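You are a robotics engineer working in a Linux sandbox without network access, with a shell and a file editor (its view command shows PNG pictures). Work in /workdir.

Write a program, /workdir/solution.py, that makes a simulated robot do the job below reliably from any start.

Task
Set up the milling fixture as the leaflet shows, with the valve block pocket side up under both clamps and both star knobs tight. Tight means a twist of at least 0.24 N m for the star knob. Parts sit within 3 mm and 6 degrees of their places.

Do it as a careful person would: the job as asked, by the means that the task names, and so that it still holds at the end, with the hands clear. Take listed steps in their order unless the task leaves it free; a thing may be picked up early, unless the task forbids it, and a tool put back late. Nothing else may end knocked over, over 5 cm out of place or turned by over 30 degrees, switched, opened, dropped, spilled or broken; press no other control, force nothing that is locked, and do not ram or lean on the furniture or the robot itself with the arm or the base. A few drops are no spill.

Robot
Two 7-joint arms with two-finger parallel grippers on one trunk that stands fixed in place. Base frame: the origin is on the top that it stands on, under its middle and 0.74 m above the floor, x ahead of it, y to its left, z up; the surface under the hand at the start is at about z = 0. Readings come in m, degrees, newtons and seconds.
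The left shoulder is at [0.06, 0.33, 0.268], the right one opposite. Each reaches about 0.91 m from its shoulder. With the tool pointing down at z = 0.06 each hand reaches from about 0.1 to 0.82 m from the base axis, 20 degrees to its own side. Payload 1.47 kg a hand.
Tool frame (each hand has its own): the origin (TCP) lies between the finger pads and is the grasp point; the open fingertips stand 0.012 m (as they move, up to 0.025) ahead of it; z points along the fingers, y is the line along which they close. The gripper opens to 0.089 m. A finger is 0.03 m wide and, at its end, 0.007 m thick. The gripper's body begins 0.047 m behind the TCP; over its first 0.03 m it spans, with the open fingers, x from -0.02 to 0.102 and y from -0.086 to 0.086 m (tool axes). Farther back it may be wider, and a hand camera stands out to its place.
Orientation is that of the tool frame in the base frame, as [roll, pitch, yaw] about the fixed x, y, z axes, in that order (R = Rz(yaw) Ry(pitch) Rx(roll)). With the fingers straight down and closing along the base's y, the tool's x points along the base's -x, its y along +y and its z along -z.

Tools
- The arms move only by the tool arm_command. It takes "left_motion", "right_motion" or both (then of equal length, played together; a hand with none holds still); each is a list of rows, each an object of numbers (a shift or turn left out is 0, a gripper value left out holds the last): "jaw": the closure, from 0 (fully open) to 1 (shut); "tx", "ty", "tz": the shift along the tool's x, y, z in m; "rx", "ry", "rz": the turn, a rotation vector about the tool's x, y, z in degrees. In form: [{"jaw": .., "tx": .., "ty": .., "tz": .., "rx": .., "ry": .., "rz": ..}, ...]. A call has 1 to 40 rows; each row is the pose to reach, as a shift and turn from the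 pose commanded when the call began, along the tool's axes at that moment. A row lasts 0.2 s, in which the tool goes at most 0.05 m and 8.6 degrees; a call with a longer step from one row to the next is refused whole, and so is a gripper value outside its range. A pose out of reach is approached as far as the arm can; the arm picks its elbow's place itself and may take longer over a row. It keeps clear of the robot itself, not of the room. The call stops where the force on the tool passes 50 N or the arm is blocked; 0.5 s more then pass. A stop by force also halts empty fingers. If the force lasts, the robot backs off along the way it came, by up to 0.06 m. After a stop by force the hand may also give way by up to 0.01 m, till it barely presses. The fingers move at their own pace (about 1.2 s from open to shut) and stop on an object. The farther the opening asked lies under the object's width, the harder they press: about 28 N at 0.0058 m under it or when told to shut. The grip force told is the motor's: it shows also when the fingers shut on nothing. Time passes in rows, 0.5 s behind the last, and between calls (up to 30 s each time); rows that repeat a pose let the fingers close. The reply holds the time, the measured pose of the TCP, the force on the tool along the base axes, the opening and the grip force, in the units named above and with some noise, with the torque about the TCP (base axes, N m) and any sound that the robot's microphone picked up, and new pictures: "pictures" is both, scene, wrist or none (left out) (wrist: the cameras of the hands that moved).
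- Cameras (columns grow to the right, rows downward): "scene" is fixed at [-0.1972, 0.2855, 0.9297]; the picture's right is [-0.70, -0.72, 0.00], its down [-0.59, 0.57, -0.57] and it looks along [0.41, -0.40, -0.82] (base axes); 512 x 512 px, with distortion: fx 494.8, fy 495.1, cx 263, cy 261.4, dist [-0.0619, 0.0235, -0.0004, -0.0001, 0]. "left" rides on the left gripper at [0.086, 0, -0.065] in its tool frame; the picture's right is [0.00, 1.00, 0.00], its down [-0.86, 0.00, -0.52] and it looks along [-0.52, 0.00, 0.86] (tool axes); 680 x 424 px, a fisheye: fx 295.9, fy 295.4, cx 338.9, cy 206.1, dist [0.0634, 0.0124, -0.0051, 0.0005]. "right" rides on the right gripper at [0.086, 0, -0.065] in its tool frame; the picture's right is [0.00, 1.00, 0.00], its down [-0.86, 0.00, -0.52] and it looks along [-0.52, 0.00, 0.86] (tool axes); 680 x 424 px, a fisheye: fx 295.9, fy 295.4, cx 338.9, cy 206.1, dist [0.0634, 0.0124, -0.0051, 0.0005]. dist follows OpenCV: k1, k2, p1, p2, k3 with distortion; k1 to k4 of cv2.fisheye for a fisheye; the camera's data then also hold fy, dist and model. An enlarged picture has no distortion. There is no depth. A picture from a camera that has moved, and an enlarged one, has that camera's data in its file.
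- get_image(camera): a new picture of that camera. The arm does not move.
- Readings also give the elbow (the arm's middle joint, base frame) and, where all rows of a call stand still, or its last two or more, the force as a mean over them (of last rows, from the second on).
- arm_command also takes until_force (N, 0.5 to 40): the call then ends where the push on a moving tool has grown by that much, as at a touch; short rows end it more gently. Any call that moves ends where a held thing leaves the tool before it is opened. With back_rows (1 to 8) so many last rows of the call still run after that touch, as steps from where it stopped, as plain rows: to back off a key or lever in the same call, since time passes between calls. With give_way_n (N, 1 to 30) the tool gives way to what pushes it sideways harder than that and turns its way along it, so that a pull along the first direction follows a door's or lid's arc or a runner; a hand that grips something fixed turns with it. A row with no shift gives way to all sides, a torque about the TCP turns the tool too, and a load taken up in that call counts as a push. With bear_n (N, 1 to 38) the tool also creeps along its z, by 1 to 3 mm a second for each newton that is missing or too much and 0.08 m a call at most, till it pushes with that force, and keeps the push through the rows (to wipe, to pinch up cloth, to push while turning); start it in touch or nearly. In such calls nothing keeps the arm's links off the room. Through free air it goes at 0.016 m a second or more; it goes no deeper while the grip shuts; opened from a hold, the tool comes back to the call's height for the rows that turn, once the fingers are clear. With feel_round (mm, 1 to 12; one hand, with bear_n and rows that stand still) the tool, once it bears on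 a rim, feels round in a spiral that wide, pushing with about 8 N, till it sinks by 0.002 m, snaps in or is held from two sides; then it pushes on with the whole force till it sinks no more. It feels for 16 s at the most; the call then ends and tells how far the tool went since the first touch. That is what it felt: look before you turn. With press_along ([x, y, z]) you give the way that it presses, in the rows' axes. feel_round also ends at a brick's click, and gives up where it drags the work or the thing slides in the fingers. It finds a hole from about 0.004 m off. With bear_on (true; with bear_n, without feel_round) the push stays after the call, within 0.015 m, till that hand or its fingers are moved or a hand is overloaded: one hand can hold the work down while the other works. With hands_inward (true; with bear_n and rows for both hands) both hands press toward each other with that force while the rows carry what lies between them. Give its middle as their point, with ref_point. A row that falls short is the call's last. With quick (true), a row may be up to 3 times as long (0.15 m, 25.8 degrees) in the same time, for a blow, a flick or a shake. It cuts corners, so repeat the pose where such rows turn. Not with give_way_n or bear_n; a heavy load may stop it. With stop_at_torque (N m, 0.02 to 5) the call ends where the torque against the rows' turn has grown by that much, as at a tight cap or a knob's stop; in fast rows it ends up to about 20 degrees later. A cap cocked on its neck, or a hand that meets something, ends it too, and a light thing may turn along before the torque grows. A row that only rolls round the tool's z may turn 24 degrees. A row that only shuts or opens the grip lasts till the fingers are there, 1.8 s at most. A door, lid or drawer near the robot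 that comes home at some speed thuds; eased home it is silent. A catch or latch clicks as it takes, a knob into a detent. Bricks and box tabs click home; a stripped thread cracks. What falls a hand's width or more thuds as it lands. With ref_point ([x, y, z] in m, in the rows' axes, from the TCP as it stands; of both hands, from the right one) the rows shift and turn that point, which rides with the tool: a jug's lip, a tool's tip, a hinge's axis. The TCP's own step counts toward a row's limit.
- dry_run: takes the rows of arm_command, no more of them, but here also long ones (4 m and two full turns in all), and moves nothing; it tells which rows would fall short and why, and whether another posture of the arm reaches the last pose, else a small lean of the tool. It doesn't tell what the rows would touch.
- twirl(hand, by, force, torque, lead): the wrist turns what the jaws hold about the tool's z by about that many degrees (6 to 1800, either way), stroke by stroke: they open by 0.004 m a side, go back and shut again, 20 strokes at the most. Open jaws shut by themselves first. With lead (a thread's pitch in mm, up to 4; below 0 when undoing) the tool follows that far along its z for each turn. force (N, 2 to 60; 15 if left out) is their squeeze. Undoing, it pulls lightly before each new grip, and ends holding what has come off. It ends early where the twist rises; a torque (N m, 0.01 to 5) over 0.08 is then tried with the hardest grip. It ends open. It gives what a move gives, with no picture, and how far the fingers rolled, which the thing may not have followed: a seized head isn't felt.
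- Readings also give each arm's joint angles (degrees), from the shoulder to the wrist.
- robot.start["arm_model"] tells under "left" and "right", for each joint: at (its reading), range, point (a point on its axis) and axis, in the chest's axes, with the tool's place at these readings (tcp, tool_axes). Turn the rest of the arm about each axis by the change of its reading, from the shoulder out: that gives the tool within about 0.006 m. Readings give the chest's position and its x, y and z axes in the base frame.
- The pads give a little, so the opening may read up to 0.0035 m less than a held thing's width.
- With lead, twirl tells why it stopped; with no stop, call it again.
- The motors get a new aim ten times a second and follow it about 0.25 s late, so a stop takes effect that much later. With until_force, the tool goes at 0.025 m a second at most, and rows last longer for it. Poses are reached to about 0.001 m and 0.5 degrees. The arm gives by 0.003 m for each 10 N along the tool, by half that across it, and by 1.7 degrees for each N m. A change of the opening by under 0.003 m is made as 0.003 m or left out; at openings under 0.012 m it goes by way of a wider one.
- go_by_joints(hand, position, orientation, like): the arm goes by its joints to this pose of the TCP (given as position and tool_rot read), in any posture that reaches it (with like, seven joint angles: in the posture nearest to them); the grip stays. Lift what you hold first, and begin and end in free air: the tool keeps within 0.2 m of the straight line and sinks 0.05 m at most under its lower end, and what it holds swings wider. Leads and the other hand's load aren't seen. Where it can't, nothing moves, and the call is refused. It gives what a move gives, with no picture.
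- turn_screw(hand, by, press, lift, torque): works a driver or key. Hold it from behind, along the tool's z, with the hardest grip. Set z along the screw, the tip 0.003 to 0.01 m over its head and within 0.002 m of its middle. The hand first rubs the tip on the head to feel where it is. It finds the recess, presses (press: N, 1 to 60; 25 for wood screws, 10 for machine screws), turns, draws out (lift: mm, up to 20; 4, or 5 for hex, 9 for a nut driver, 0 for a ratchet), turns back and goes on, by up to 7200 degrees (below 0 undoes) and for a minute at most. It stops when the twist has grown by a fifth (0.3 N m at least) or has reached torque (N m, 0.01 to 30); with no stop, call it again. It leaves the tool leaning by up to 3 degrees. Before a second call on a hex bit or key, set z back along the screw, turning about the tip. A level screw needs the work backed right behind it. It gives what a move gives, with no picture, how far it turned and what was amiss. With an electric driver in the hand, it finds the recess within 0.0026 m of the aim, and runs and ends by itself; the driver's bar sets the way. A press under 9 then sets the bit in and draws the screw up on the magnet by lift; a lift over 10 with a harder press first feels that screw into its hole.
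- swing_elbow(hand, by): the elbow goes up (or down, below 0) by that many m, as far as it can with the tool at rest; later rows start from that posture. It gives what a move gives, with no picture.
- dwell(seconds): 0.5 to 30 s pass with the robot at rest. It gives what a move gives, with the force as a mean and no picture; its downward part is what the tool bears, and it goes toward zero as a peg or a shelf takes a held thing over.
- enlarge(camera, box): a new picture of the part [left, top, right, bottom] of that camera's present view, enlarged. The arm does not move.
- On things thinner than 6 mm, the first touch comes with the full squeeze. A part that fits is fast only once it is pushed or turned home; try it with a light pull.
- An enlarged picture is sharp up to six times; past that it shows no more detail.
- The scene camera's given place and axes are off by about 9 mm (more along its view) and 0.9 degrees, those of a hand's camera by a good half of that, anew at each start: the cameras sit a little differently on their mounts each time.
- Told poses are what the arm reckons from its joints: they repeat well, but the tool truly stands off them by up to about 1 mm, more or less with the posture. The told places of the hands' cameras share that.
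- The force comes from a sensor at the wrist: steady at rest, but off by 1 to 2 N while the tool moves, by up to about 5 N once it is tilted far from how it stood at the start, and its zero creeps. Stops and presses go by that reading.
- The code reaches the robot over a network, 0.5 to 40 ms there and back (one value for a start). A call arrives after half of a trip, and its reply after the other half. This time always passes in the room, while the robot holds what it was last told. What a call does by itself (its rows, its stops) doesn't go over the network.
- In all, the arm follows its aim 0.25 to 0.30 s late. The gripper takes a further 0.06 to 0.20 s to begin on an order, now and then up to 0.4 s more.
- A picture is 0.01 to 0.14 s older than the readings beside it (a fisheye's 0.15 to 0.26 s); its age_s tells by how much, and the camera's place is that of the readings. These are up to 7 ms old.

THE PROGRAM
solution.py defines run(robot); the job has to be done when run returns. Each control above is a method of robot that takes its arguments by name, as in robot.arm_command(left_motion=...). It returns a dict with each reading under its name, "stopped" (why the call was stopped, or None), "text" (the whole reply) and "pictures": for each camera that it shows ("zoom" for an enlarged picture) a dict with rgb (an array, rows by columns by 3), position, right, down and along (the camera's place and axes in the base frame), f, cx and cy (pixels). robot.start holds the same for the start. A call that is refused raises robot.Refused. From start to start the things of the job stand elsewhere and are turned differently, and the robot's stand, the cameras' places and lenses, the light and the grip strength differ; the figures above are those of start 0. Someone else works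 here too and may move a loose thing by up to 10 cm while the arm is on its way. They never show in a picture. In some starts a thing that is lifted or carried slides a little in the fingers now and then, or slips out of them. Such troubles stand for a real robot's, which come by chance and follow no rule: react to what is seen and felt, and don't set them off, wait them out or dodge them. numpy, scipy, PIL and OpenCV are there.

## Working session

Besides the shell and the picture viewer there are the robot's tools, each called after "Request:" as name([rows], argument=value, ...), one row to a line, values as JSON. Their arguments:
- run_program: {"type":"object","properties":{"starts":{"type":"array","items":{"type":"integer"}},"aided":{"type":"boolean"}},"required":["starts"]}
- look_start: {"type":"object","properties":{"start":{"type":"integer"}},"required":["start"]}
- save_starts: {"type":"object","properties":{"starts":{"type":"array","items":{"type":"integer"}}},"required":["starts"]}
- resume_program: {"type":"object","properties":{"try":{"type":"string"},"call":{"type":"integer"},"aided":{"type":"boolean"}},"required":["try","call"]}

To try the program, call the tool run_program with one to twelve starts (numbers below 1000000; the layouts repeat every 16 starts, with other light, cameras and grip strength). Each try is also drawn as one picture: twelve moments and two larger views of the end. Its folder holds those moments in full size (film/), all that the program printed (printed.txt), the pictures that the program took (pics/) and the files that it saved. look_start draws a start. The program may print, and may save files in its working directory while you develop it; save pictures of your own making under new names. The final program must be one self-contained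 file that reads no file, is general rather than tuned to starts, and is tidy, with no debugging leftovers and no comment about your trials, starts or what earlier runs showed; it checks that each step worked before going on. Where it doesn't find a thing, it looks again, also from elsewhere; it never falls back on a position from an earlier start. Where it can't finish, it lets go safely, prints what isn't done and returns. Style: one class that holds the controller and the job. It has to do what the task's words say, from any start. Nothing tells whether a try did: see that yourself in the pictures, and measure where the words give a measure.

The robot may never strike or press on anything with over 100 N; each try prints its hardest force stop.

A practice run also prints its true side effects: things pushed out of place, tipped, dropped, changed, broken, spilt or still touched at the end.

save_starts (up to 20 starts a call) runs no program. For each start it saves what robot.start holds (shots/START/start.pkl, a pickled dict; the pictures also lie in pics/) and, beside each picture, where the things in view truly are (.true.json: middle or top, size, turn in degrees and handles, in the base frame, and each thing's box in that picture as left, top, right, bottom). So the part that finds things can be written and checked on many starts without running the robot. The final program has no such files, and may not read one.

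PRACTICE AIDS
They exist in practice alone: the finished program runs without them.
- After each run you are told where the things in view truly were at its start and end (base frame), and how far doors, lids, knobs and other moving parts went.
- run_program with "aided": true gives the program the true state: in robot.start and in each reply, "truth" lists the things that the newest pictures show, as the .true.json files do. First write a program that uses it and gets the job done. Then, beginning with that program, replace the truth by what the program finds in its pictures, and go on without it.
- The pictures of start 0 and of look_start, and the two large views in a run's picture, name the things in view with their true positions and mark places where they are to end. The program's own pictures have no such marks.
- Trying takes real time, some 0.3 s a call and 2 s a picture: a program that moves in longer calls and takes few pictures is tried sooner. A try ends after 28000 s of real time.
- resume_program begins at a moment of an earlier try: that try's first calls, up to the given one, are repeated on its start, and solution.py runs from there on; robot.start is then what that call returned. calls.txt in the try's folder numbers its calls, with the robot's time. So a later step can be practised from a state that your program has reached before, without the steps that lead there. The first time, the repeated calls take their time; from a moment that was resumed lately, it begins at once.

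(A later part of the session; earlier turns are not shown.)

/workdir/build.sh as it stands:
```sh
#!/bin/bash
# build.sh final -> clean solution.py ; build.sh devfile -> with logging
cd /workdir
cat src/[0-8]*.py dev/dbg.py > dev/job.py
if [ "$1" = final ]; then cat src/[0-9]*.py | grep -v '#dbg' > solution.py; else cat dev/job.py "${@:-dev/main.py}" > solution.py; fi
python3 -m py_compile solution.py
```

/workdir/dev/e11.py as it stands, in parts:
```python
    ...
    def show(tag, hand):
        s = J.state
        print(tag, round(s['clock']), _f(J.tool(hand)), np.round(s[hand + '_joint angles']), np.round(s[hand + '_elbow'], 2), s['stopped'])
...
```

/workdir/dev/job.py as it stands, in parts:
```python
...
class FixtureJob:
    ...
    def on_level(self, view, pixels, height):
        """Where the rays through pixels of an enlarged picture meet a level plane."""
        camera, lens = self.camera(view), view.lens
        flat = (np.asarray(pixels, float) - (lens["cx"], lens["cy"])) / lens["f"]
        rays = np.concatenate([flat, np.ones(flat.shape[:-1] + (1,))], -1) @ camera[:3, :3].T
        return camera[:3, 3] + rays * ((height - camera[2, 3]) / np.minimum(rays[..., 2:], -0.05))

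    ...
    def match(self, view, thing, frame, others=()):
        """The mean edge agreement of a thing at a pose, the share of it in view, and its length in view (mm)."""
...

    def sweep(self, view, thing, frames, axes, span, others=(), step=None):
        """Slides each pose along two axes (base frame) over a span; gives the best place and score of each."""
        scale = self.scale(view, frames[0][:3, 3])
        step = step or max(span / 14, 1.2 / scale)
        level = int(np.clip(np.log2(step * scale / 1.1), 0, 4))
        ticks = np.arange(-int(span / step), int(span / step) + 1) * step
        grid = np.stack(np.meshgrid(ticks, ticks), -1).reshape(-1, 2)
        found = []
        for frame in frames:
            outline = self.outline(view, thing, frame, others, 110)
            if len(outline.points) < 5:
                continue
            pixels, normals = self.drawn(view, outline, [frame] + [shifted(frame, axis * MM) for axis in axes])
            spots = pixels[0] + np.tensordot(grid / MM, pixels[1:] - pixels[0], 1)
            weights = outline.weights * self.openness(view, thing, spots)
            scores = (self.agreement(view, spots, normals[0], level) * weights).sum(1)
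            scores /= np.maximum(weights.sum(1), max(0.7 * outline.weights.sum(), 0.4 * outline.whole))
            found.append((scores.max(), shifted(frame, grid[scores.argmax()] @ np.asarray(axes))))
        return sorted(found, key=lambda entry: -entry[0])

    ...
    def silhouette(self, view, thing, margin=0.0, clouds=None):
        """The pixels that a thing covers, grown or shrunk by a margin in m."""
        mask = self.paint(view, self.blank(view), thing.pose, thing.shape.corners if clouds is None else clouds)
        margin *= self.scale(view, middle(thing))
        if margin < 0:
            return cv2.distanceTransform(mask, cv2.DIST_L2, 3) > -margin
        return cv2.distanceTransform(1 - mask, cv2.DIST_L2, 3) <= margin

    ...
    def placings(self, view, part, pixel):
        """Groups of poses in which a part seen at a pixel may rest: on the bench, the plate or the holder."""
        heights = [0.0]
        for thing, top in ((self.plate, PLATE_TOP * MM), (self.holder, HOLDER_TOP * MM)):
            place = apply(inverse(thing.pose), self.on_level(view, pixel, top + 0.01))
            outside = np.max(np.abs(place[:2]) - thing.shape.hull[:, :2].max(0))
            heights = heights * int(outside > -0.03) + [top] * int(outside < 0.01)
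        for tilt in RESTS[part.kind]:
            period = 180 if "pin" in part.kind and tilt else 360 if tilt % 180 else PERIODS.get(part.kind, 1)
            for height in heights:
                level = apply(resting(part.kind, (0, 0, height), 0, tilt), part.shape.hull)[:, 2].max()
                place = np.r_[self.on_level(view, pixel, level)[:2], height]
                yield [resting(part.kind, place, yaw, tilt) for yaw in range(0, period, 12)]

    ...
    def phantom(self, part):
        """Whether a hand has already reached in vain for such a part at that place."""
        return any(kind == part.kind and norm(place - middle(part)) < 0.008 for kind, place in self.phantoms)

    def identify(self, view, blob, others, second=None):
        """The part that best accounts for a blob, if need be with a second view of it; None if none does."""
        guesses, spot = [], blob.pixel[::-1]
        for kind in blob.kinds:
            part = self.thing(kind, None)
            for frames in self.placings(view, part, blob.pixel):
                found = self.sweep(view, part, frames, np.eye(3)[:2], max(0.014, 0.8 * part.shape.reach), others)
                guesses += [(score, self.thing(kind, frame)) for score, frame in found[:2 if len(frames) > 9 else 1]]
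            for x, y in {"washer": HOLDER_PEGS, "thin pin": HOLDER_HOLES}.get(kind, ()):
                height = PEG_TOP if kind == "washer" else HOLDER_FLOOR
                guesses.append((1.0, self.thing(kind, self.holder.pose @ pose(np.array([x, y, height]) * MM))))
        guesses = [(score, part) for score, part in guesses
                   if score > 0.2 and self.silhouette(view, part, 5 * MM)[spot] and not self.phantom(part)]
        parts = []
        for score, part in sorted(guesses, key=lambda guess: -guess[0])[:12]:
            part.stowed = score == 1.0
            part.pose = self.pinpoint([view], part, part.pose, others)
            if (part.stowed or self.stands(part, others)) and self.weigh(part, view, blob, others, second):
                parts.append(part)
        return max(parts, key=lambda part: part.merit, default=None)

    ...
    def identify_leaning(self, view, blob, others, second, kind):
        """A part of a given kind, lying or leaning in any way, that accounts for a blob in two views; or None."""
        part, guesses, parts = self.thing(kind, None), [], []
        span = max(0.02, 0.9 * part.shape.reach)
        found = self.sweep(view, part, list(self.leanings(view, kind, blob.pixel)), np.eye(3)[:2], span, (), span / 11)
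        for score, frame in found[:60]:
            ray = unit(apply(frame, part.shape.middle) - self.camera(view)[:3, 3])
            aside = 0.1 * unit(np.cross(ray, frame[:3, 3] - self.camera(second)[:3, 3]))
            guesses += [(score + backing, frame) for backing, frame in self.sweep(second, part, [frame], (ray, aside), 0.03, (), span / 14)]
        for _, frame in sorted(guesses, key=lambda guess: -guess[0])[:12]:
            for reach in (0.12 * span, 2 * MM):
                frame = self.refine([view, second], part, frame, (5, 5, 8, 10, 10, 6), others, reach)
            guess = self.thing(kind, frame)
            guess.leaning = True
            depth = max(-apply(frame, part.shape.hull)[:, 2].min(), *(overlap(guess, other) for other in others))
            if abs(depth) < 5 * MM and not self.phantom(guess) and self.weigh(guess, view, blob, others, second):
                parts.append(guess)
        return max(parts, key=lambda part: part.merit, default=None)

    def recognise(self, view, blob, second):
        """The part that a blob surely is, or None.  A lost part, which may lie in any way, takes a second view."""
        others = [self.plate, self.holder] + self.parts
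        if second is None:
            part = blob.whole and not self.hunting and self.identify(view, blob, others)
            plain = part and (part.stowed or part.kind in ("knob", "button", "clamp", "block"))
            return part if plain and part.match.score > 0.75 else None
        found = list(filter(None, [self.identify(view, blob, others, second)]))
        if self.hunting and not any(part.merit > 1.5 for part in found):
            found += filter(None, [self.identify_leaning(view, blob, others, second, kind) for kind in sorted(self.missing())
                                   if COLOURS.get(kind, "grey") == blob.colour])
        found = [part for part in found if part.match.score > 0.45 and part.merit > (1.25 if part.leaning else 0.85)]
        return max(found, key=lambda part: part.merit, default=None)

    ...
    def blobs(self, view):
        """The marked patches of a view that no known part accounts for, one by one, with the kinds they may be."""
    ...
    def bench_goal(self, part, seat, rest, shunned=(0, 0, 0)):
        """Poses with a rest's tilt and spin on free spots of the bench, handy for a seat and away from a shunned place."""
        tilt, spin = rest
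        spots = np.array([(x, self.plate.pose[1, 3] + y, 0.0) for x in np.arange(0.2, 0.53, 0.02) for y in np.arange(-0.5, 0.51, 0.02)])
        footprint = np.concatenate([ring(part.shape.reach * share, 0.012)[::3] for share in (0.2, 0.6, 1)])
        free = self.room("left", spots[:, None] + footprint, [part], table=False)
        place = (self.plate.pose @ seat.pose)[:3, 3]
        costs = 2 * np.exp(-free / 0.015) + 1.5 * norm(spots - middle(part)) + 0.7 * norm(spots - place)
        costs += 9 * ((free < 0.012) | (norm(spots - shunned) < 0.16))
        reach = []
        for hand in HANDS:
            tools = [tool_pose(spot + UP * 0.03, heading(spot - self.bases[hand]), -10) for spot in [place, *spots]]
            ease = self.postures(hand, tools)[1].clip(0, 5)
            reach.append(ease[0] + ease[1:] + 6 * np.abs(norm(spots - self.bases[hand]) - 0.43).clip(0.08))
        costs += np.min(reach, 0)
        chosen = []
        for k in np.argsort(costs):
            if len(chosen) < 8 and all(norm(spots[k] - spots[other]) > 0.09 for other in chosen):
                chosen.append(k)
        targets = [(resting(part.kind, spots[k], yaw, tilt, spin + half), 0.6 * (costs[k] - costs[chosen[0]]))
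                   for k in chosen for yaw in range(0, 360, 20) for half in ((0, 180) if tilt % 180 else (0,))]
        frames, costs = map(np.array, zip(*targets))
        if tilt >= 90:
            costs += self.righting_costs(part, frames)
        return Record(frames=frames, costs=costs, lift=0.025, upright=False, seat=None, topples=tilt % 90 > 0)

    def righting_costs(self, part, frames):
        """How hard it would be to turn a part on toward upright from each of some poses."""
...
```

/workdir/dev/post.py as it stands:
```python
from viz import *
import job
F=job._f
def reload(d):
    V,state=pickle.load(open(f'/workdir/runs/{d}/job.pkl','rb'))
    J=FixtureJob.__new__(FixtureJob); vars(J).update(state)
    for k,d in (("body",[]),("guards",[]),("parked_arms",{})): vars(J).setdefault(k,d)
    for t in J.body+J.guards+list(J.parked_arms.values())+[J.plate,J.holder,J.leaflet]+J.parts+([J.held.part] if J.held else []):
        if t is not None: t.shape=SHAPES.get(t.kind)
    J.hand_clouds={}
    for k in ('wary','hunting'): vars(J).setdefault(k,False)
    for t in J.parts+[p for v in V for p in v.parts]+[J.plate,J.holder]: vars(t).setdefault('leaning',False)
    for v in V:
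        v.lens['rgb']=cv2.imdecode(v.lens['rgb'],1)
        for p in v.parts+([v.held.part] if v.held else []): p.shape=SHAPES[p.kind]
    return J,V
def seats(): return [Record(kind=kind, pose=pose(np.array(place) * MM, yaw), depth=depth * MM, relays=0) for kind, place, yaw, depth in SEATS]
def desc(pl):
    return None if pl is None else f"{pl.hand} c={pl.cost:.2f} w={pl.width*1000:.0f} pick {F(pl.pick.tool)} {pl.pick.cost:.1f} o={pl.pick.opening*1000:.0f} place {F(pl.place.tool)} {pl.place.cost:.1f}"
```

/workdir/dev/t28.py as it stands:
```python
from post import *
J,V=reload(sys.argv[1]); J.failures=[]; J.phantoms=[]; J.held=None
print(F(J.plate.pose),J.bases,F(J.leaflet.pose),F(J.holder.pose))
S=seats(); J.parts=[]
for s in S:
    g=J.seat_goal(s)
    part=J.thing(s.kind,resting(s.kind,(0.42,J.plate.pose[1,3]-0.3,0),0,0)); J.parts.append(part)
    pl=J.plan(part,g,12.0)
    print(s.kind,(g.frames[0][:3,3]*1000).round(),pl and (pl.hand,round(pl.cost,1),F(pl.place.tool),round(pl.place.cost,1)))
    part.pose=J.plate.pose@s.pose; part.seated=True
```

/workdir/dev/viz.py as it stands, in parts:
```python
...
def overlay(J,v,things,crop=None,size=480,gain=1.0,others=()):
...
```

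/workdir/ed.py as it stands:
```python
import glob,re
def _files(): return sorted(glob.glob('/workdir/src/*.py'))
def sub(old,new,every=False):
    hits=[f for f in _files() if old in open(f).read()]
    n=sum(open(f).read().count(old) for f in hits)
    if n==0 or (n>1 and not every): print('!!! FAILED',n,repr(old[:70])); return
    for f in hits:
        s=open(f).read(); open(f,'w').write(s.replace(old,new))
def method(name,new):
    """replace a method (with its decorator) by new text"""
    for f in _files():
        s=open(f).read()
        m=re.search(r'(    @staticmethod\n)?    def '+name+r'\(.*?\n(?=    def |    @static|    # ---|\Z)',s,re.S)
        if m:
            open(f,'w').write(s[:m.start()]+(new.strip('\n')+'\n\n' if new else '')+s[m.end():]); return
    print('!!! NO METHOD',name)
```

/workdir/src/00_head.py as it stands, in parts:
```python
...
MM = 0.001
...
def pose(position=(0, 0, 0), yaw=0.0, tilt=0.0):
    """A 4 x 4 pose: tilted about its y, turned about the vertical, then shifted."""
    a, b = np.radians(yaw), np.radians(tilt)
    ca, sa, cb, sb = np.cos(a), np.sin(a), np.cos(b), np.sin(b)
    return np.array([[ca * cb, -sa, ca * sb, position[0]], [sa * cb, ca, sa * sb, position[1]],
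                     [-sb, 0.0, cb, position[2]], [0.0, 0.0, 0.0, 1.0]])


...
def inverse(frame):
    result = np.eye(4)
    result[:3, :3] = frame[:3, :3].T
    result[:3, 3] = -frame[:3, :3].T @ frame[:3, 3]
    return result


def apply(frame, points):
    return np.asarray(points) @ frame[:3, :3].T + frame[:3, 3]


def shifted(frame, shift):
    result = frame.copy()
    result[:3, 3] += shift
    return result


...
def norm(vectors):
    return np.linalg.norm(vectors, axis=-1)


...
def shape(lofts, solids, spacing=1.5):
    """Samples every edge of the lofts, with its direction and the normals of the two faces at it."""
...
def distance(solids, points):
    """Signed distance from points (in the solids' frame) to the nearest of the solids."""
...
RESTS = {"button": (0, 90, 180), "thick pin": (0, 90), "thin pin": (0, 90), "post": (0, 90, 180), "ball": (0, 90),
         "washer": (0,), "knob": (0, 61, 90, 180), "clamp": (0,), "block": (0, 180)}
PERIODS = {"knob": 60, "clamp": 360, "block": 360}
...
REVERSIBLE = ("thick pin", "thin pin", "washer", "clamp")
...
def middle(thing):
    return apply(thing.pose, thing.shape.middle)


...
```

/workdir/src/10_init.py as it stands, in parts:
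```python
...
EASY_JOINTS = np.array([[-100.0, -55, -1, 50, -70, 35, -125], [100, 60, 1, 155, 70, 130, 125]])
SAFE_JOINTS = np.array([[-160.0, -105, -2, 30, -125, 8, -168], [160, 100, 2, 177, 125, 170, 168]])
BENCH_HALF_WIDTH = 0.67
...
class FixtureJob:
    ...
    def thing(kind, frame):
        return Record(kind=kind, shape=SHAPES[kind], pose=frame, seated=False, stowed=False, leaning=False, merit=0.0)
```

```bash
cd /workdir && cat > tmp/e.py <<'EOF'
from ed import *
sub("[160, 100, 2, 177, 125, 170, 168]","[160, 100, 2, 183, 125, 170, 168]")
sub('''            costs += self.righting_costs(part, frames)
''','''            costs += self.righting_costs(part, frames)
        elif tilt == 0 and seat.relays and part.pose[2, 2] > 0.99:
            costs += 2 * (frames[:, :3, 0] @ part.pose[:3, 1] < 0.6)
''')
sub('''        """Poses with a rest's tilt and spin on free spots of the bench, handy for a seat and away from a shunned place."""
''','''        """Poses with a rest's tilt and spin on free spots of the bench, handy for a seat and away from a shunned place.

        An upright part that has to be put down once more is turned, so that other grasps become possible.
        """
''')
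EOF
PYTHONPATH=. python3 tmp/e.py && ./build.sh && cd dev && (python3 t28.py 026_start3 | tail -4 & python3 t27.py 026_start3 1 block knob clamp; wait)
```

```text
clamp 90 90 [0.33 0.54 0.  ] l c8.0 w76 l-35>55 r0>0 9s | t0 [ 0. -0.  1.] | l c4.9 w76 l-20>-20 r0>-0 2s | SEAT
clamp 30 0 [ 0.48 -0.23  0.  ] l c3.1 w28 l-0>-30 r-0>-0 2s | SEAT
washer [229. 216.  78.] ('right', np.float64(4.8), '<[228.9 215.6 104.3] yaw 70.0 lean 0.0>', np.float64(0.2))
knob [229. 384.  84.] ('left', np.float64(4.1), '<[228.8 383.6 122.2] yaw 20.0 lean -0.0>', np.float64(2.8))
knob [229. 216.  84.] ('right', np.float64(1.4), '<[228.9 215.6 122.2] yaw 70.0 lean 0.0>', np.float64(0.0))
ball [285. 300.  17.] ('right', np.float64(1.9), '<[290.8 299.7  56.8] yaw 0.0 lean -0.0>', np.float64(0.4))
clamp 150 0 [ 0.34 -0.57  0.  ] r c2.6 w28 l-30>0 r0>0 10s | t0 [0. 0. 1.] | l c4.1 w28 l-20>-20 r0>-0 2s | SEAT
clamp 25 90 [ 0.34 -0.2   0.  ] l c5.9 w28 l-10>-10 r25>-0 3s | SEAT
block 90 90 [ 0.22 -0.29  0.  ] l c5.2 w24 l-40>50 r-0>0 7s | t90 [1. 0. 0.] | r c4.3 w56 l-40>50 r0>0 6s | t0 [-0.  0.  1.] | l c1.1 w56 l0>0 r0>0 4s | t0 [0. 0. 1.] | r c5.5 w56 l-20>-20 r0>0 2s | SEAT
block 90 0 [ 0.25 -0.41  0.  ] r c4.1 w56 l-40>50 r0>0 5s | t0 [0. 0. 1.] | r c4.7 w56 l-20>-20 r0>0 2s | SEAT
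block 180 0 [ 0.33 -0.46  0.  ] r c4.5 w56 l-35>55 r-0>0 6s | t90 [1. 0. 0.] | l c4.2 w56 l-40>50 r0>0 6s | t0 [-0.  0.  1.] | l c7.8 w56 l-40>-40 r-0>-0 3s | SEAT
block 17 90 [ 0.47 -0.55  0.  ] r c1.8 w56 l-10>-10 r-17>0 4s | t0 [0. 0. 1.] | l c4.2 w56 l-30>-30 r0>0 2s | SEAT
block 160 0 [ 0.31 -0.53  0.  ] r c3.1 w56 l-35>35 r0>0 5s | t90 [-1.  0. -0.] | l c4.7 w56 l50>-40 r-0>0 1s | SEAT
knob 61 0 [ 0.41 -0.42  0.  ] r c4.4 w35 l-27>30 r-26>0 7s | t0 [-0.  0.  1.] | l c4.1 w35 l0>-0 r-0>-0 0s | SEAT
knob 90 0 [0.39 0.34 0.  ] l c8.1 w35 l-30>60 r30>0 6s | t0 [0. 0. 1.] | l c4.2 w35 l-0>-0 r0>-0 0s | SEAT
knob 180 0 [ 0.43 -0.37  0.  ] r c2.1 w35 l-10>-10 r-0>0 3s | t180 [-0.  0. -1.] | l c1.5 w35 l0>0 r-0>0 3s | t180 [-0.  0. -1.] | l c9.0 w35 l65>-25 r-0>30 3s | t90 [ 0.9 -0.5  0. ] | r c7.2 w39 l-35>55 r0>0 5s | t0 [-0. -0.  1.] | l c4.1 w35 l0>-0 r-0>-0 0s | SEAT
```

Request:
run_program(starts=[19,18,26])

```text
start 19: the program ran to its end; ended at 1465 s after 720 calls; force stops 0; side effects: none; picture: runs/027_start19/film.png
truly, at the start (base frame, m): rest button middle [0.265, 0.149, 0.013], turned -143.0 degrees; rest button middle [0.094, -0.007, 0.013], turned 123.0 degrees; rest button middle [0.336, 0.27, 0.013], turned 160.0 degrees; thick locating pin middle [0.415, -0.055, 0.023], turned -165.0 degrees; thin locating pin middle [0.313, 0.042, 0.029], turned -87.0 degrees; tooling ball middle [0.167, 0.141, 0.027], turned -178.0 degrees; valve block middle [0.05, 0.513, 0.012], turned -82.0 degrees; heel post middle [0.219, 0.063, 0.028], turned -87.0 degrees; strap clamp middle [0.162, 0.718, 0.006], turned -68.0 degrees; thick washer middle [0.368, 0.097, 0.032], turned -87.0 degrees; heel post middle [0.217, -0.113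, 0.028], turned 174.0 degrees; strap clamp middle [0.344, 0.494, 0.006], turned -21.0 degrees; thick washer middle [0.371, 0.045, 0.032], turned -87.0 degrees; star knob middle [0.334, 0.4, 0.014], turned 130.0 degrees; star knob middle [0.376, 0.624, 0.014], turned 62.0 degrees; fixture parts holder middle [0.314, 0.016, 0.017], turned -87.0 degrees
truly, at the end (base frame, m): rest button middle [0.248, 0.354, 0.03], turned 86.0 degrees; rest button middle [0.23, 0.246, 0.029], turned 34.0 degrees; rest button middle [0.212, 0.354, 0.03], turned 169.0 degrees; thick locating pin middle [0.218, 0.324, 0.039], turned -136.0 degrees; thin locating pin middle [0.218, 0.274, 0.039], turned 172.0 degrees; tooling ball middle [0.286, 0.3, 0.044], turned -88.0 degrees; valve block middle [0.23, 0.3, 0.054], turned -90.0 degrees; heel post middle [0.23, 0.416, 0.045], turned 32.0 degrees; strap clamp middle [0.231, 0.21, 0.072], turned -90.0 degrees; thick washer middle [0.231, 0.384, 0.081], turned 1.0 degrees; heel post middle [0.23, 0.184, 0.045], turned -176.0 degrees; strap clamp middle [0.23, 0.39, 0.072], turned 90.0 degrees; thick washer middle [0.23, 0.216, 0.081], turned -70.0 degrees; star knob middle [0.23, 0.384, 0.098], turned 132.0 degrees; star knob middle [0.23, 0.216, 0.098], turned -48.0 degrees
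The fixture is set up and both knobs are tight.
seated 15 views 117 cpu 216 MB 395 {'RELAY': 1, 'NO ROUTE': 8, ' feel [': 3, 'in hand again': 2}

start 18: the program ran to its end; ended at 1410 s after 672 calls; force stops 0; side effects: none; picture: runs/027_start18/film.png
truly, at the start (base frame, m): rest button middle [0.455, 0.02, 0.013], turned -155.0 degrees; rest button middle [0.155, -0.345, 0.013], turned 146.0 degrees; rest button middle [0.397, -0.335, 0.013], turned -7.0 degrees; thick locating pin middle [0.133, -0.16, 0.023], turned 112.0 degrees; thin locating pin middle [0.295, -0.214, 0.029], turned -90.0 degrees; tooling ball middle [0.224, -0.113, 0.027], turned -109.0 degrees; valve block middle [0.233, 0.263, 0.012], turned 87.0 degrees; heel post middle [0.185, 0.002, 0.028], turned 54.0 degrees; strap clamp middle [0.463, 0.336, 0.006], turned 59.0 degrees; thick washer middle [0.353, -0.162, 0.032], turned -90.0 degrees; heel post middle [0.41, -0.069, 0.028], turned -59.0 degrees; strap clamp middle [0.393, 0.22, 0.006], turned 159.0 degrees; thick washer middle [0.353, -0.214, 0.032], turned -90.0 degrees; star knob middle [0.385, 0.405, 0.014], turned 39.0 degrees; star knob middle [0.379, 0.058, 0.014], turned -177.0 degrees; leaflet middle [0.589, 0.036, 0.133], turned -92.0 degrees
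truly, at the end (base frame, m): rest button middle [0.262, 0.104, 0.03], turned 116.0 degrees; rest button middle [0.28, -0.004, 0.029], turned -114.0 degrees; rest button middle [0.298, 0.104, 0.029], turned -27.0 degrees; thick locating pin middle [0.268, 0.074, 0.039], turned 91.0 degrees; thin locating pin middle [0.268, 0.024, 0.039], turned -80.0 degrees; tooling ball middle [0.336, 0.05, 0.044], turned -15.0 degrees; valve block middle [0.28, 0.05, 0.054], turned -90.0 degrees; heel post middle [0.28, 0.166, 0.045], turned 147.0 degrees; strap clamp middle [0.28, -0.04, 0.072], turned -90.0 degrees; thick washer middle [0.28, 0.134, 0.081], turned -70.0 degrees; heel post middle [0.28, -0.066, 0.045], turned -98.0 degrees; strap clamp middle [0.28, 0.14, 0.072], turned 90.0 degrees; thick washer middle [0.28, -0.034, 0.081], turned -90.0 degrees; star knob middle [0.28, -0.034, 0.098], turned -75.0 degrees; star knob middle [0.28, 0.134, 0.098], turned 163.0 degrees
The fixture is set up and both knobs are tight.
seated 15 views 108 cpu 193 MB 397 {'SLIPPED': 1, 'RELAY': 2, 'NOT THERE': 1, 'NO ROUTE': 1, ' feel [': 4, 'in hand again': 4}

start 26: the program ran to its end; ended at 1376 s after 851 calls; force stops 0; side effects: none; picture: runs/027_start26/film.png
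truly, at the start (base frame, m): rest button middle [0.427, 0.211, 0.013], turned -21.0 degrees; rest button middle [0.163, 0.151, 0.013], turned 62.0 degrees; rest button middle [0.155, 0.1, 0.013], turned 10.0 degrees; thick locating pin middle [0.466, 0.223, 0.023], turned -80.0 degrees; thin locating pin middle [0.212, -0.03, 0.029], turned -90.0 degrees; tooling ball middle [0.446, -0.024, 0.027], turned -67.0 degrees; valve block middle [0.145, 0.533, 0.012], turned 45.0 degrees; heel post middle [0.4, 0.067, 0.028], turned 106.0 degrees; strap clamp middle [0.386, 0.501, 0.006], turned 16.0 degrees; thick washer middle [0.27, 0.022, 0.032], turned -90.0 degrees; heel post middle [0.221, -0.208, 0.028], turned -97.0 degrees; strap clamp middle [0.396, 0.598, 0.006], turned -72.0 degrees; thick washer middle [0.27, -0.03, 0.032], turned -90.0 degrees; star knob middle [0.424, 0.326, 0.014], turned -10.0 degrees; star knob middle [0.178, 0.331, 0.014], turned -103.0 degrees; leaflet middle [0.597, 0.182, 0.133], turned -91.0 degrees
truly, at the end (base frame, m): rest button middle [0.28, 0.196, 0.03], turned -168.0 degrees; rest button middle [0.262, 0.304, 0.03], turned 53.0 degrees; rest button middle [0.298, 0.304, 0.03], turned 20.0 degrees; thick locating pin middle [0.268, 0.274, 0.039], turned -159.0 degrees; thin locating pin middle [0.268, 0.224, 0.039], turned -100.0 degrees; tooling ball middle [0.446, -0.024, 0.027], turned -67.0 degrees; valve block middle [0.28, 0.25, 0.054], turned -90.0 degrees; heel post middle [0.28, 0.366, 0.045], turned 77.0 degrees; strap clamp middle [0.28, 0.34, 0.072], turned 90.0 degrees; thick washer middle [0.301, 0.087, 0.012], turned 90.0 degrees; heel post middle [0.28, 0.134, 0.045], turned -137.0 degrees; strap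 clamp middle [0.28, 0.16, 0.072], turned -90.0 degrees; thick washer middle [0.28, 0.334, 0.081], turned 169.0 degrees; star knob middle [0.424, 0.326, 0.014], turned -10.0 degrees; star knob middle [0.418, 0.409, 0.014], turned -71.0 degrees
Not done: no washer was found. Still to be fitted: washer, knob, knob, ball.
seated 11 views 154 cpu 264 MB 385 {'SLIPPED': 2, 'RELAY': 2, 'NO ROUTE': 12, ' feel [': 2, 'in hand again': 3}
```

```bash
cd /workdir && grep -n 'SLIPPED' runs/027_start*/log.txt; n=$(grep -n SLIPPED runs/027_start26/log.txt | tail -1 | cut -d: -f1); sed -n "$((n-12)),\$p" runs/027_start26/log.txt | grep -v 'guess' | cut -c1-200 | head -120
```

```text
runs/027_start18/log.txt:429:  SLIPPED 601.6 [0.1954 0.0286 0.1207]
runs/027_start26/log.txt:297:  SLIPPED 306.4 [0.3771 0.2563 0.1035]
runs/027_start26/log.txt:529:  SLIPPED 878.1 [0.2884 0.0909 0.1033]
      [view 79 ] 385 MB
  seating [ 0.2175  0.3211 -0.3639] {score=0.8401 share=0.9783 length=269.1}
      [snap 49 ]
846.3 washer <[270.9  21.9  29. ] yaw -90.1 z [0. 0. 1.]> (right, direct, 5.035, <[274.   27.1  55.5] yaw 59.9 lean -0.0>, 0.036, <[-6.   0.  26.5] yaw 0.0 lean 0.0>)
      [view 80 ] 385 MB
  hover <[270.9  22.6  29.2] yaw -90.1 z [0. 0. 1.]> [-0.0523  0.661   0.1857] {score=0.9314 share=1 length=180.1}
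      [snap 50 ]
    feel_to [ 0.2905 -0.2562 -0.4003] None (0.4, -0.1, 0.3)
  grip 0.0239 0.024 25.6 (0.1, 0.2, 0.2)
    feel_to [0.  0.8 0.2] None (0.1, 0.1, -0.2)
  place {tool=<[285.7 330.3 105.3] yaw -40.0 lean 0.1> cost=0.647 index=23 opening=0.0359 target=<[281.2 334.1  77.8] yaw -40.0 z [-0.001  0.001  1.   ]>}
    STOP 874.3 stopped in row 4 (right hand): the held thing left the tool; the commanded pose is now the measured one <[292.9  95.1 127.9] yaw 42.6 lean -0.3>
  SLIPPED 878.1 [0.2884 0.0909 0.1033]
tile [0.28 0.09 0.  ] 1 {'washer'}
      [view 81 ] 385 MB
  blob [0.302  0.0898 0.025 ] 98 True False None
inspect [0.302  0.0898 0.025 ]
      [view 82 ] 385 MB
  blob [0.3026 0.0929 0.025 ] 104 True True None
tile [ 0.28 -0.03  0.  ] 0.357 {'washer'}
      [view 83 ] 385 MB
  blob [0.302  0.0885 0.025 ] 120 True False None
tile [0.26 0.25 0.  ] 0.2488 {'washer'}
      [view 84 ] 385 MB
  blob [0.3023 0.0897 0.025 ] 71 False False None
tile [0.32 0.55 0.  ] 0.1954 {'washer'}
      [view 85 ] 385 MB
tile [0.16 0.75 0.  ] 0.1685 {'washer'}
      [view 86 ] 385 MB
tile [0.5  0.75 0.  ] 0.1471 {'washer'}
      [view 87 ] 385 MB
tile [ 0.52 -0.19  0.  ] 0.126 {'washer'}
      [view 88 ] 385 MB
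  blob [ 0.5877 -0.0351  0.025 ] 32 True False None
inspect [ 0.5877 -0.0351  0.025 ]
      [view 89 ] 385 MB
tile [ 0.2  -0.23  0.  ] 0.1009 {'washer'}
      [view 90 ] 385 MB
tile [ 0.1  -0.01  0.  ] 0.07477 {'washer'}
      [view 91 ] 385 MB
  blob [0.0651 0.0136 0.025 ] 1517 True False None
inspect [0.0651 0.0136 0.025 ]
      [view 92 ] 385 MB
tile [0.46 0.21 0.  ] 0.06303 {'washer'}
      [view 93 ] 385 MB
  blob [0.3027 0.0897 0.025 ] 136 True False None
  blob [0.319  0.2491 0.025 ] 376 False False None
inspect [0.319  0.2491 0.025 ]
      [view 94 ] 385 MB
  blob [0.3088 0.3247 0.025 ] 61 True False None
  blob [0.319  0.2573 0.025 ] 146 True True None
  blob [0.2637 0.2555 0.025 ] 19 True False None
inspect [0.3088 0.3247 0.025 ]
      [view 95 ] 385 MB
  blob [0.376  0.3003 0.025 ] 65 False False None
inspect [0.376  0.3003 0.025 ]
      [view 96 ] 385 MB
  blob [0.3176 0.26   0.025 ] 116 True False None
  blob [0.3077 0.3273 0.025 ] 35 True False None
inspect [0.2637 0.2555 0.025 ]
      [view 97 ] 385 MB
inspect [0.376  0.3003 0.025 ]
      [view 98 ] 385 MB
inspect [0.319  0.2573 0.025 ]
      [view 99 ] 385 MB
inspect [0.3088 0.3247 0.025 ]
      [view 100 ] 385 MB
inspect [0.3026 0.0929 0.025 ]
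      [view 101 ] 385 MB
  blob [0.3007 0.0873 0.025 ] 70 True True None
  blob [0.293  0.0834 0.025 ] 20 True True None
inspect [0.2637 0.2555 0.025 ]
      [view 102 ] 385 MB
inspect [ 0.5877 -0.0351  0.025 ]
      [view 103 ] 385 MB
inspect [0.0651 0.0136 0.025 ]
      [view 104 ] 385 MB
  blob [ 0.0577 -0.0337  0.025 ] 1720 True False None
inspect [ 0.0577 -0.0337  0.025 ]
      [view 105 ] 385 MB
  blob [0.0503 0.0793 0.025 ] 465 False False None
inspect [0.0503 0.0793 0.025 ]
    NO ROUTE left <[ 73.1 -91.8 186.6] yaw -75.0 lean -10.0> <[ 76.4  94.5 194. ] yaw 30.0 lean 0.0>
    NO ROUTE left <[ 73.1 -91.8 186.6] yaw -75.0 lean -10.0> <[ 71.6 100.8 194. ] yaw 45.0 lean 0.0>
      [view 106 ] 385 MB
inspect [0.0503 0.0793 0.025 ]
      [view 107 ] 385 MB
  blob [ 0.0263 -0.0813  0.025 ] 410 False False None
inspect [ 0.0263 -0.0813  0.025 ]
      [view 108 ] 385 MB
inspect [ 0.0577 -0.0337  0.025 ]
      [view 109 ] 385 MB
inspect [ 0.0263 -0.0813  0.025 ]
      [view 110 ] 385 MB
  blob [0.0267 0.0678 0.025 ] 92 False False None
inspect [0.376  0.3003 0.025 ]
      [view 111 ] 385 MB
inspect [0.319  0.2573 0.025 ]
      [view 112 ] 385 MB
inspect [0.3088 0.3247 0.025 ]
      [view 113 ] 385 MB
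inspect [0.2637 0.2555 0.025 ]
      [view 114 ] 385 MB
      [view 115 ] 385 MB
  seating [ 0.0598 -0.0149  1.9861] {score=0.1556 share=0.9497 length=158.6}
      [snap 51 ]
      [view 116 ] 385 MB
  seating [-0.1547  0.0077  1.6356] {score=0.0974 share=0.9475 length=157.6}
      [snap 52 ]
tile [0.28 0.09 0.  ] 1 {'washer'}
      [view 117 ] 385 MB
  blob [0.3015 0.0887 0.025 ] 101 True False None
inspect [0.3015 0.0887 0.025 ]
      [view 118 ] 385 MB
  blob [0.3021 0.0873 0.025 ] 79 True True None
tile [0.2  0.19 0.  ] 0.3558 {'washer'}
      [view 119 ] 385 MB
  blob [0.3008 0.0904 0.025 ] 112 True False None
tile [ 0.3  -0.07  0.  ] 0.2638 {'washer'}
      [view 120 ] 385 MB
```

View /workdir/runs/027_start26/film.png

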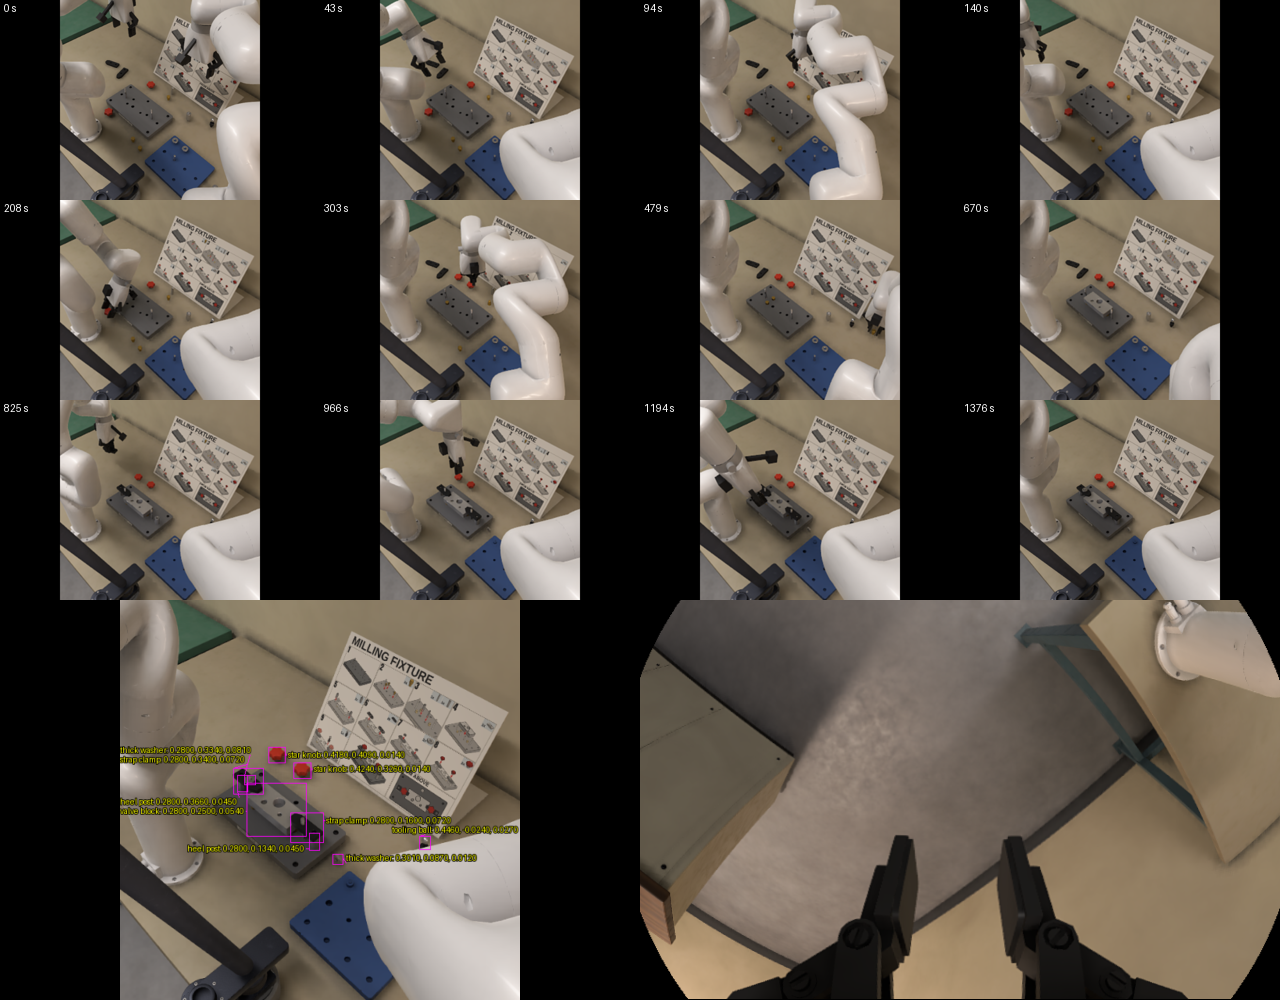

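```bash
cd /workdir/dev && cat > t30.py <<'EOF'
from post import *
J,V=reload('027_start26'); J.phantoms=[]; ims=[]
p=np.array([0.301,0.087,0.012])
for a,b in ((82,81),(101,82),(118,117)):
    v=V[a]; J.parts=list(v.parts)
    blob=min(J.blobs(v),key=lambda b:norm(b.place-p)); t=time.time()
    print(a,blob.kinds,blob.area)
    part=J.identify_leaning(v,blob,[J.plate,J.holder]+J.parts,V[b],'washer')
    print('  ->',part and ((middle(part)*1000).round(1),part.pose[:3,2],round(part.match.score,2),round(part.merit,2)),round(time.time()-t))
    for w in (v,V[b]): ims.append(overlay(J,w,[part] if part else [],crop=(p,0.04),size=300))
show(ims,6)
EOF
SHOWLOG=1 python3 t30.py; grep -n guess ../runs/027_start26/log.txt | tail -50 | cut -c1-170 | head -20
```

```text
82 ['thick pin', 'thin pin', 'post', 'ball', 'washer'] 103.84106987819113
  -> None 4
101 ['thick pin', 'thin pin', 'post', 'ball', 'washer'] 70.21843275518549
      guess washer [-1.   -0.08 -0.  ] [0.3019 0.0874 0.0117] {score=0.6655 share=1 length=138.2} 1 1.245
      guess washer [-0.9   0.08  0.43] [0.3067 0.0915 0.0111] {score=0.3054 share=1 length=78.79} 0.9652 0.7061
      guess washer [-1.    0.06  0.  ] [0.3019 0.0874 0.0117] {score=0.6668 share=1 length=138.2} 1 1.244
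      guess washer [-0.16  0.18  0.97] [0.3025 0.088  0.0018] {score=0.3512 share=1 length=185.8} 0.9028 0.6998
      guess washer [-0.31  0.16  0.94] [0.3027 0.0882 0.002 ] {score=0.3689 share=1 length=170.4} 0.9206 0.7174
      guess washer [-0.28  0.23  0.93] [0.3026 0.0882 0.0023] {score=0.3638 share=1 length=169.4} 0.9269 0.7179
      guess washer [-0.22  0.25  0.94] [0.3026 0.0881 0.0019] {score=0.3611 share=1 length=171.7} 0.9068 0.6896
      guess washer [-0.26 -0.05  0.97] [0.3028 0.088  0.0016] {score=0.279 share=1 length=195.2} 0.8921 0.6292
  -> (array([301.9,  87.4,  11.7]), array([ 1.    ,  0.0077, -0.0008]), np.float64(0.67), np.float64(1.24)) 5
118 ['thick pin', 'thin pin', 'post', 'ball', 'washer'] 78.68058605351243
      guess washer [-1.   -0.01 -0.01] [0.3079 0.0835 0.0074] {score=0.3381 share=1 length=114.8} 0 0.4382
      guess washer [-1.   -0.   -0.07] [0.3085 0.0842 0.008 ] {score=0.4143 share=1 length=127.3} 0.0003964 0.49
  -> (array([308.5,  84.2,   8. ]), array([-0.9967,  0.0411, -0.0703]), np.float64(0.41), np.float64(0.49)) 4
325:      guess button [-1. -0. -0.] [ 0.3584 -0.0807  0.008 ] {score=0.7427 share=1 length=125.2} 1 1.484
326:      guess button [-1. -0. -0.] [ 0.3584 -0.0807  0.008 ] {score=0.7427 share=1 length=125.2} 1 1.484
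327:      guess button [ 0. -0.  1.] [ 0.3661 -0.0807  0.0125] {score=0.2828 share=1 length=130.3} 0.7601 0.6127
328:      guess button [-0.  0. -1.] [ 0.3617 -0.0856  0.0125] {score=0.362 share=1 length=161.6} 0.7467 0.8655
329:      guess button [-0.99 -0.1  -0.  ] [ 0.3588 -0.0803  0.0092] {score=0.7497 share=1 length=124.6} 1 1.412
535:      guess ball [ 0. -0.  1.] [0.3132 0.1042 0.0275] {score=0.2658 share=0.6478 length=121} 0.9405 0.5523
536:      guess thin pin [-0.  0.  1.] [0.3088 0.0931 0.023 ] {score=0.2939 share=1 length=77.4} 0.5221 0.575
537:      guess washer [-0. -0.  1.] [0.303  0.0888 0.003 ] {score=0.2891 share=0.9813 length=197.1} 0.8771 0.7469
570:      guess washer [-0.  0.  1.] [0.339  0.2496 0.033 ] {score=0.2546 share=1 length=200} 0 0.3038
571:      guess ball [-1. -0. -0.] [0.3321 0.2502 0.039 ] {score=0.1897 share=1 length=242.7} 0.3707 0.3487
572:      guess ball [-1.  0.  0.] [0.3311 0.2494 0.039 ] {score=0.1892 share=1 length=239.7} 0.472 0.4092
573:      guess post [0. 0. 1.] [0.3373 0.2501 0.058 ] {score=0.2487 share=1 length=223.9} 0.4493 0.4639
574:      guess ball [-0.  0.  1.] [0.3516 0.2458 0.0575] {score=0.1912 share=1 length=185.3} 0.3285 0.3814
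594:      guess washer [-0.  0.  1.] [0.3036 0.0882 0.003 ] {score=0.3095 share=1 length=200.1} 0.9987 0.78
595:      guess washer [-1.   -0.08 -0.  ] [0.3019 0.0874 0.0117] {score=0.6655 share=1 length=138.2} 1 1.245
596:      guess washer [-0.9   0.08  0.43] [0.3067 0.0915 0.0111] {score=0.3054 share=1 length=78.79} 0.9652 0.7061
597:      guess washer [-1.    0.06  0.  ] [0.3019 0.0874 0.0117] {score=0.6668 share=1 length=138.2} 1 1.244
598:      guess washer [-0.16  0.18  0.97] [0.3025 0.088  0.0018] {score=0.3512 share=1 length=185.8} 0.9029 0.6998
599:      guess washer [-0.31  0.16  0.94] [0.3027 0.0882 0.002 ] {score=0.3689 share=1 length=170.4} 0.9207 0.7174
600:      guess washer [-0.28  0.23  0.93] [0.3026 0.0882 0.0023] {score=0.3638 share=1 length=169.4} 0.9269 0.7179
```

View /workdir/tmp/a.png

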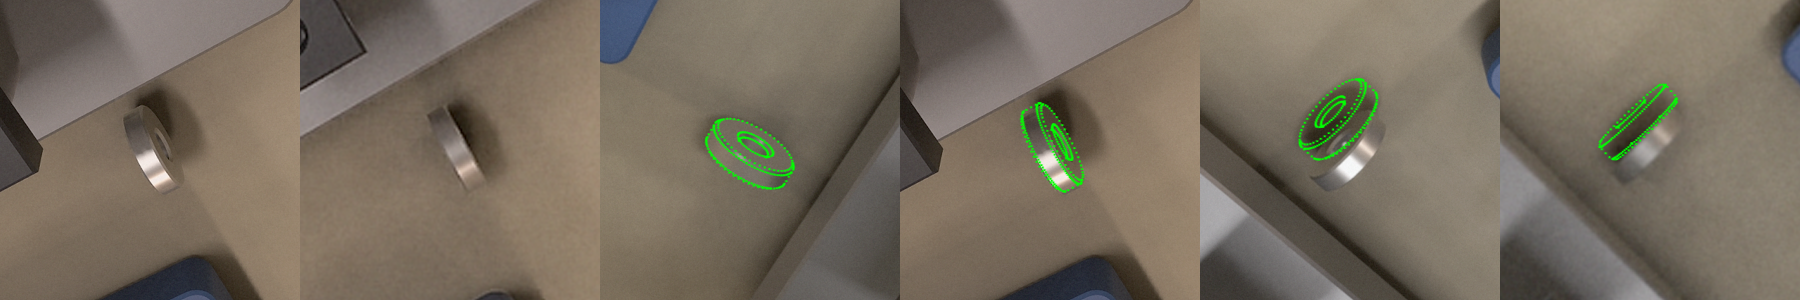

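```bash
cd /workdir && grep -n 'sweep(' src/*.py | cut -c1-190; cat > tmp/e.py <<'EOF'
from ed import *
sub('''    def sweep(self, view, thing, frames, axes, span, others=(), step=None):
        """Slides each pose along two axes (base frame) over a span; gives the best place and score of each."""
''','''    def sweep(self, view, thing, frames, axes, span, others=(), step=None, pixel=None):
        """Slides each pose along two axes (base frame) over a span; gives the best place and score of each.

        With a pixel, only those places count at which the thing covers it.
        """
''')
sub('''            found.append((scores.max(), shifted(frame, grid[scores.argmax()] @ np.asarray(axes))))
''','''            best = np.argsort(-scores)
            if pixel:
                best = best[:120][self.covers(view, thing, frame, pixel, grid[best[:120]] @ np.asarray(axes))]
            found += [(scores[k], shifted(frame, grid[k] @ np.asarray(axes))) for k in best[:1]]
''')
sub('''    def sweep(self''','''    def covers(self, view, thing, frame, pixel, shifts=np.zeros((1, 3))):
        """For each of some level shifts, whether a thing at a pose then lies on the ray through a pixel."""
        heights = apply(frame, thing.shape.hull)[:, 2]
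        ray = np.linspace(*(self.on_level(view, pixel, height) for height in (heights.min(), heights.max())), 12)
        return distance(thing.shape.solids, apply(inverse(frame), ray - shifts[:, None])).min(1) < 2.5 * MM

    def sweep(self''')
sub('''        guesses, spot = [], blob.pixel[::-1]
''','''        guesses = []
''')
sub('''                found = self.sweep(view, part, frames, np.eye(3)[:2], max(0.014, 0.8 * part.shape.reach), others)
''','''                span = max(0.014, 0.8 * part.shape.reach)
                found = self.sweep(view, part, frames, np.eye(3)[:2], span, others, pixel=blob.pixel)
''')
sub('''                   if score > 0.2 and self.silhouette(view, part, 5 * MM)[spot] and not self.phantom(part)]''',
'''                   if score > 0.2 and self.silhouette(view, part, 5 * MM)[blob.pixel[::-1]] and not self.phantom(part)]''')
sub('''np.eye(3)[:2], span, (), span / 11)
        for score, frame in found[:60]:''','''np.eye(3)[:2], span, (), span / 11, blob.pixel)
        for score, frame in found[:60]:''')
sub("span = max(0.02, 0.9 * part.shape.reach)","span = max(0.014, 0.9 * part.shape.reach)")
sub('"washer": (0,), "knob"','"washer": (0, 90), "knob"')
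sub('period = 180 if "pin" in part.kind and tilt else','period = 180 if part.kind in REVERSIBLE and tilt else')
sub("(1.25 if part.leaning else 0.85)","(1.0 if part.leaning else 0.85)")
EOF
PYTHONPATH=. python3 tmp/e.py && ./build.sh && cd dev && cat > t30.py <<'EOF'
from post import *
J,V=reload('027_start26'); J.phantoms=[]; ims=[]
p=np.array([0.301,0.087,0.012])
for a,b in ((82,81),(101,82),(118,117)):
    v=V[a]; J.parts=list(v.parts)
    blob=min(J.blobs(v),key=lambda b:norm(b.place-p)); t=time.time()
    for part in (J.identify(v,blob,[J.plate,J.holder]+J.parts,V[b]),J.identify_leaning(v,blob,[J.plate,J.holder]+J.parts,V[b],'washer')):
        print('  ->',part and (part.kind,(middle(part)*1000).round(1),part.pose[:3,2],round(part.match.score,2),round(part.merit,2)),round(time.time()-t))
        ims.append(overlay(J,v,[part] if part else [],crop=(p,0.04),size=300))
show(ims,6)
EOF
python3 t30.py; ls -t t*.py | head -20; grep -l 'study\|identify' t*.py
```

```text
src/35_edges.py:128:    def sweep(self, view, thing, frames, axes, span, others=(), step=None):
src/40_furniture.py:66:        frames = [self.refine([view], holder, self.sweep(view, holder, [start], np.eye(3)[:2], 0.014)[0][1],
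src/42_parts.py:68:        found = self.sweep(views[0], thing, frames, np.eye(3)[:2], span, others, step)
src/42_parts.py:87:                found = self.sweep(view, part, frames, np.eye(3)[:2], max(0.014, 0.8 * part.shape.reach), others)
src/42_parts.py:131:        found = self.sweep(view, part, list(self.leanings(view, kind, blob.pixel)), np.eye(3)[:2], span, (), span / 11)
src/42_parts.py:135:            guesses += [(score + backing, frame) for backing, frame in self.sweep(second, part, [frame], (ray, aside), 0.03, (), span / 14)]
src/60_handle.py:134:                found = self.sweep(view, held.part, frames, (way, view.tool[:3, 1] * 2 * MM / span), span, others, span / 15)
  -> ('washer', array([302. ,  86.8,  12. ]), array([ 1.    , -0.0028, -0.    ]), np.float64(0.59), np.float64(1.22)) 7
  -> ('washer', array([302.2,  86.3,  12.6]), array([ 0.9995, -0.031 , -0.0103]), np.float64(0.56), np.float64(1.11)) 7
  -> ('washer', array([301.7,  87.4,  12. ]), array([ 1.    ,  0.0058, -0.    ]), np.float64(0.66), np.float64(1.32)) 6
  -> ('washer', array([301.9,  87.4,  11.7]), array([ 1.    ,  0.0063, -0.0021]), np.float64(0.67), np.float64(1.24)) 6
  -> ('washer', array([301.7,  87.6,  12. ]), array([ 1.    , -0.0061, -0.    ]), np.float64(0.58), np.float64(1.19)) 7
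  -> ('washer', array([306. ,  84.9,   9.5]), array([ 0.9229, -0.0028,  0.385 ]), np.float64(0.33), np.float64(0.69)) 7
t30.py
t29.py
t28.py
t27.py
t26.py
t25.py
t24.py
t23.py
t22.py
t21.py
t20.py
t19.py
t18.py
t17.py
t15.py
t16.py
t14.py
t13.py
t11.py
t12.py
t26.py
t30.py
```

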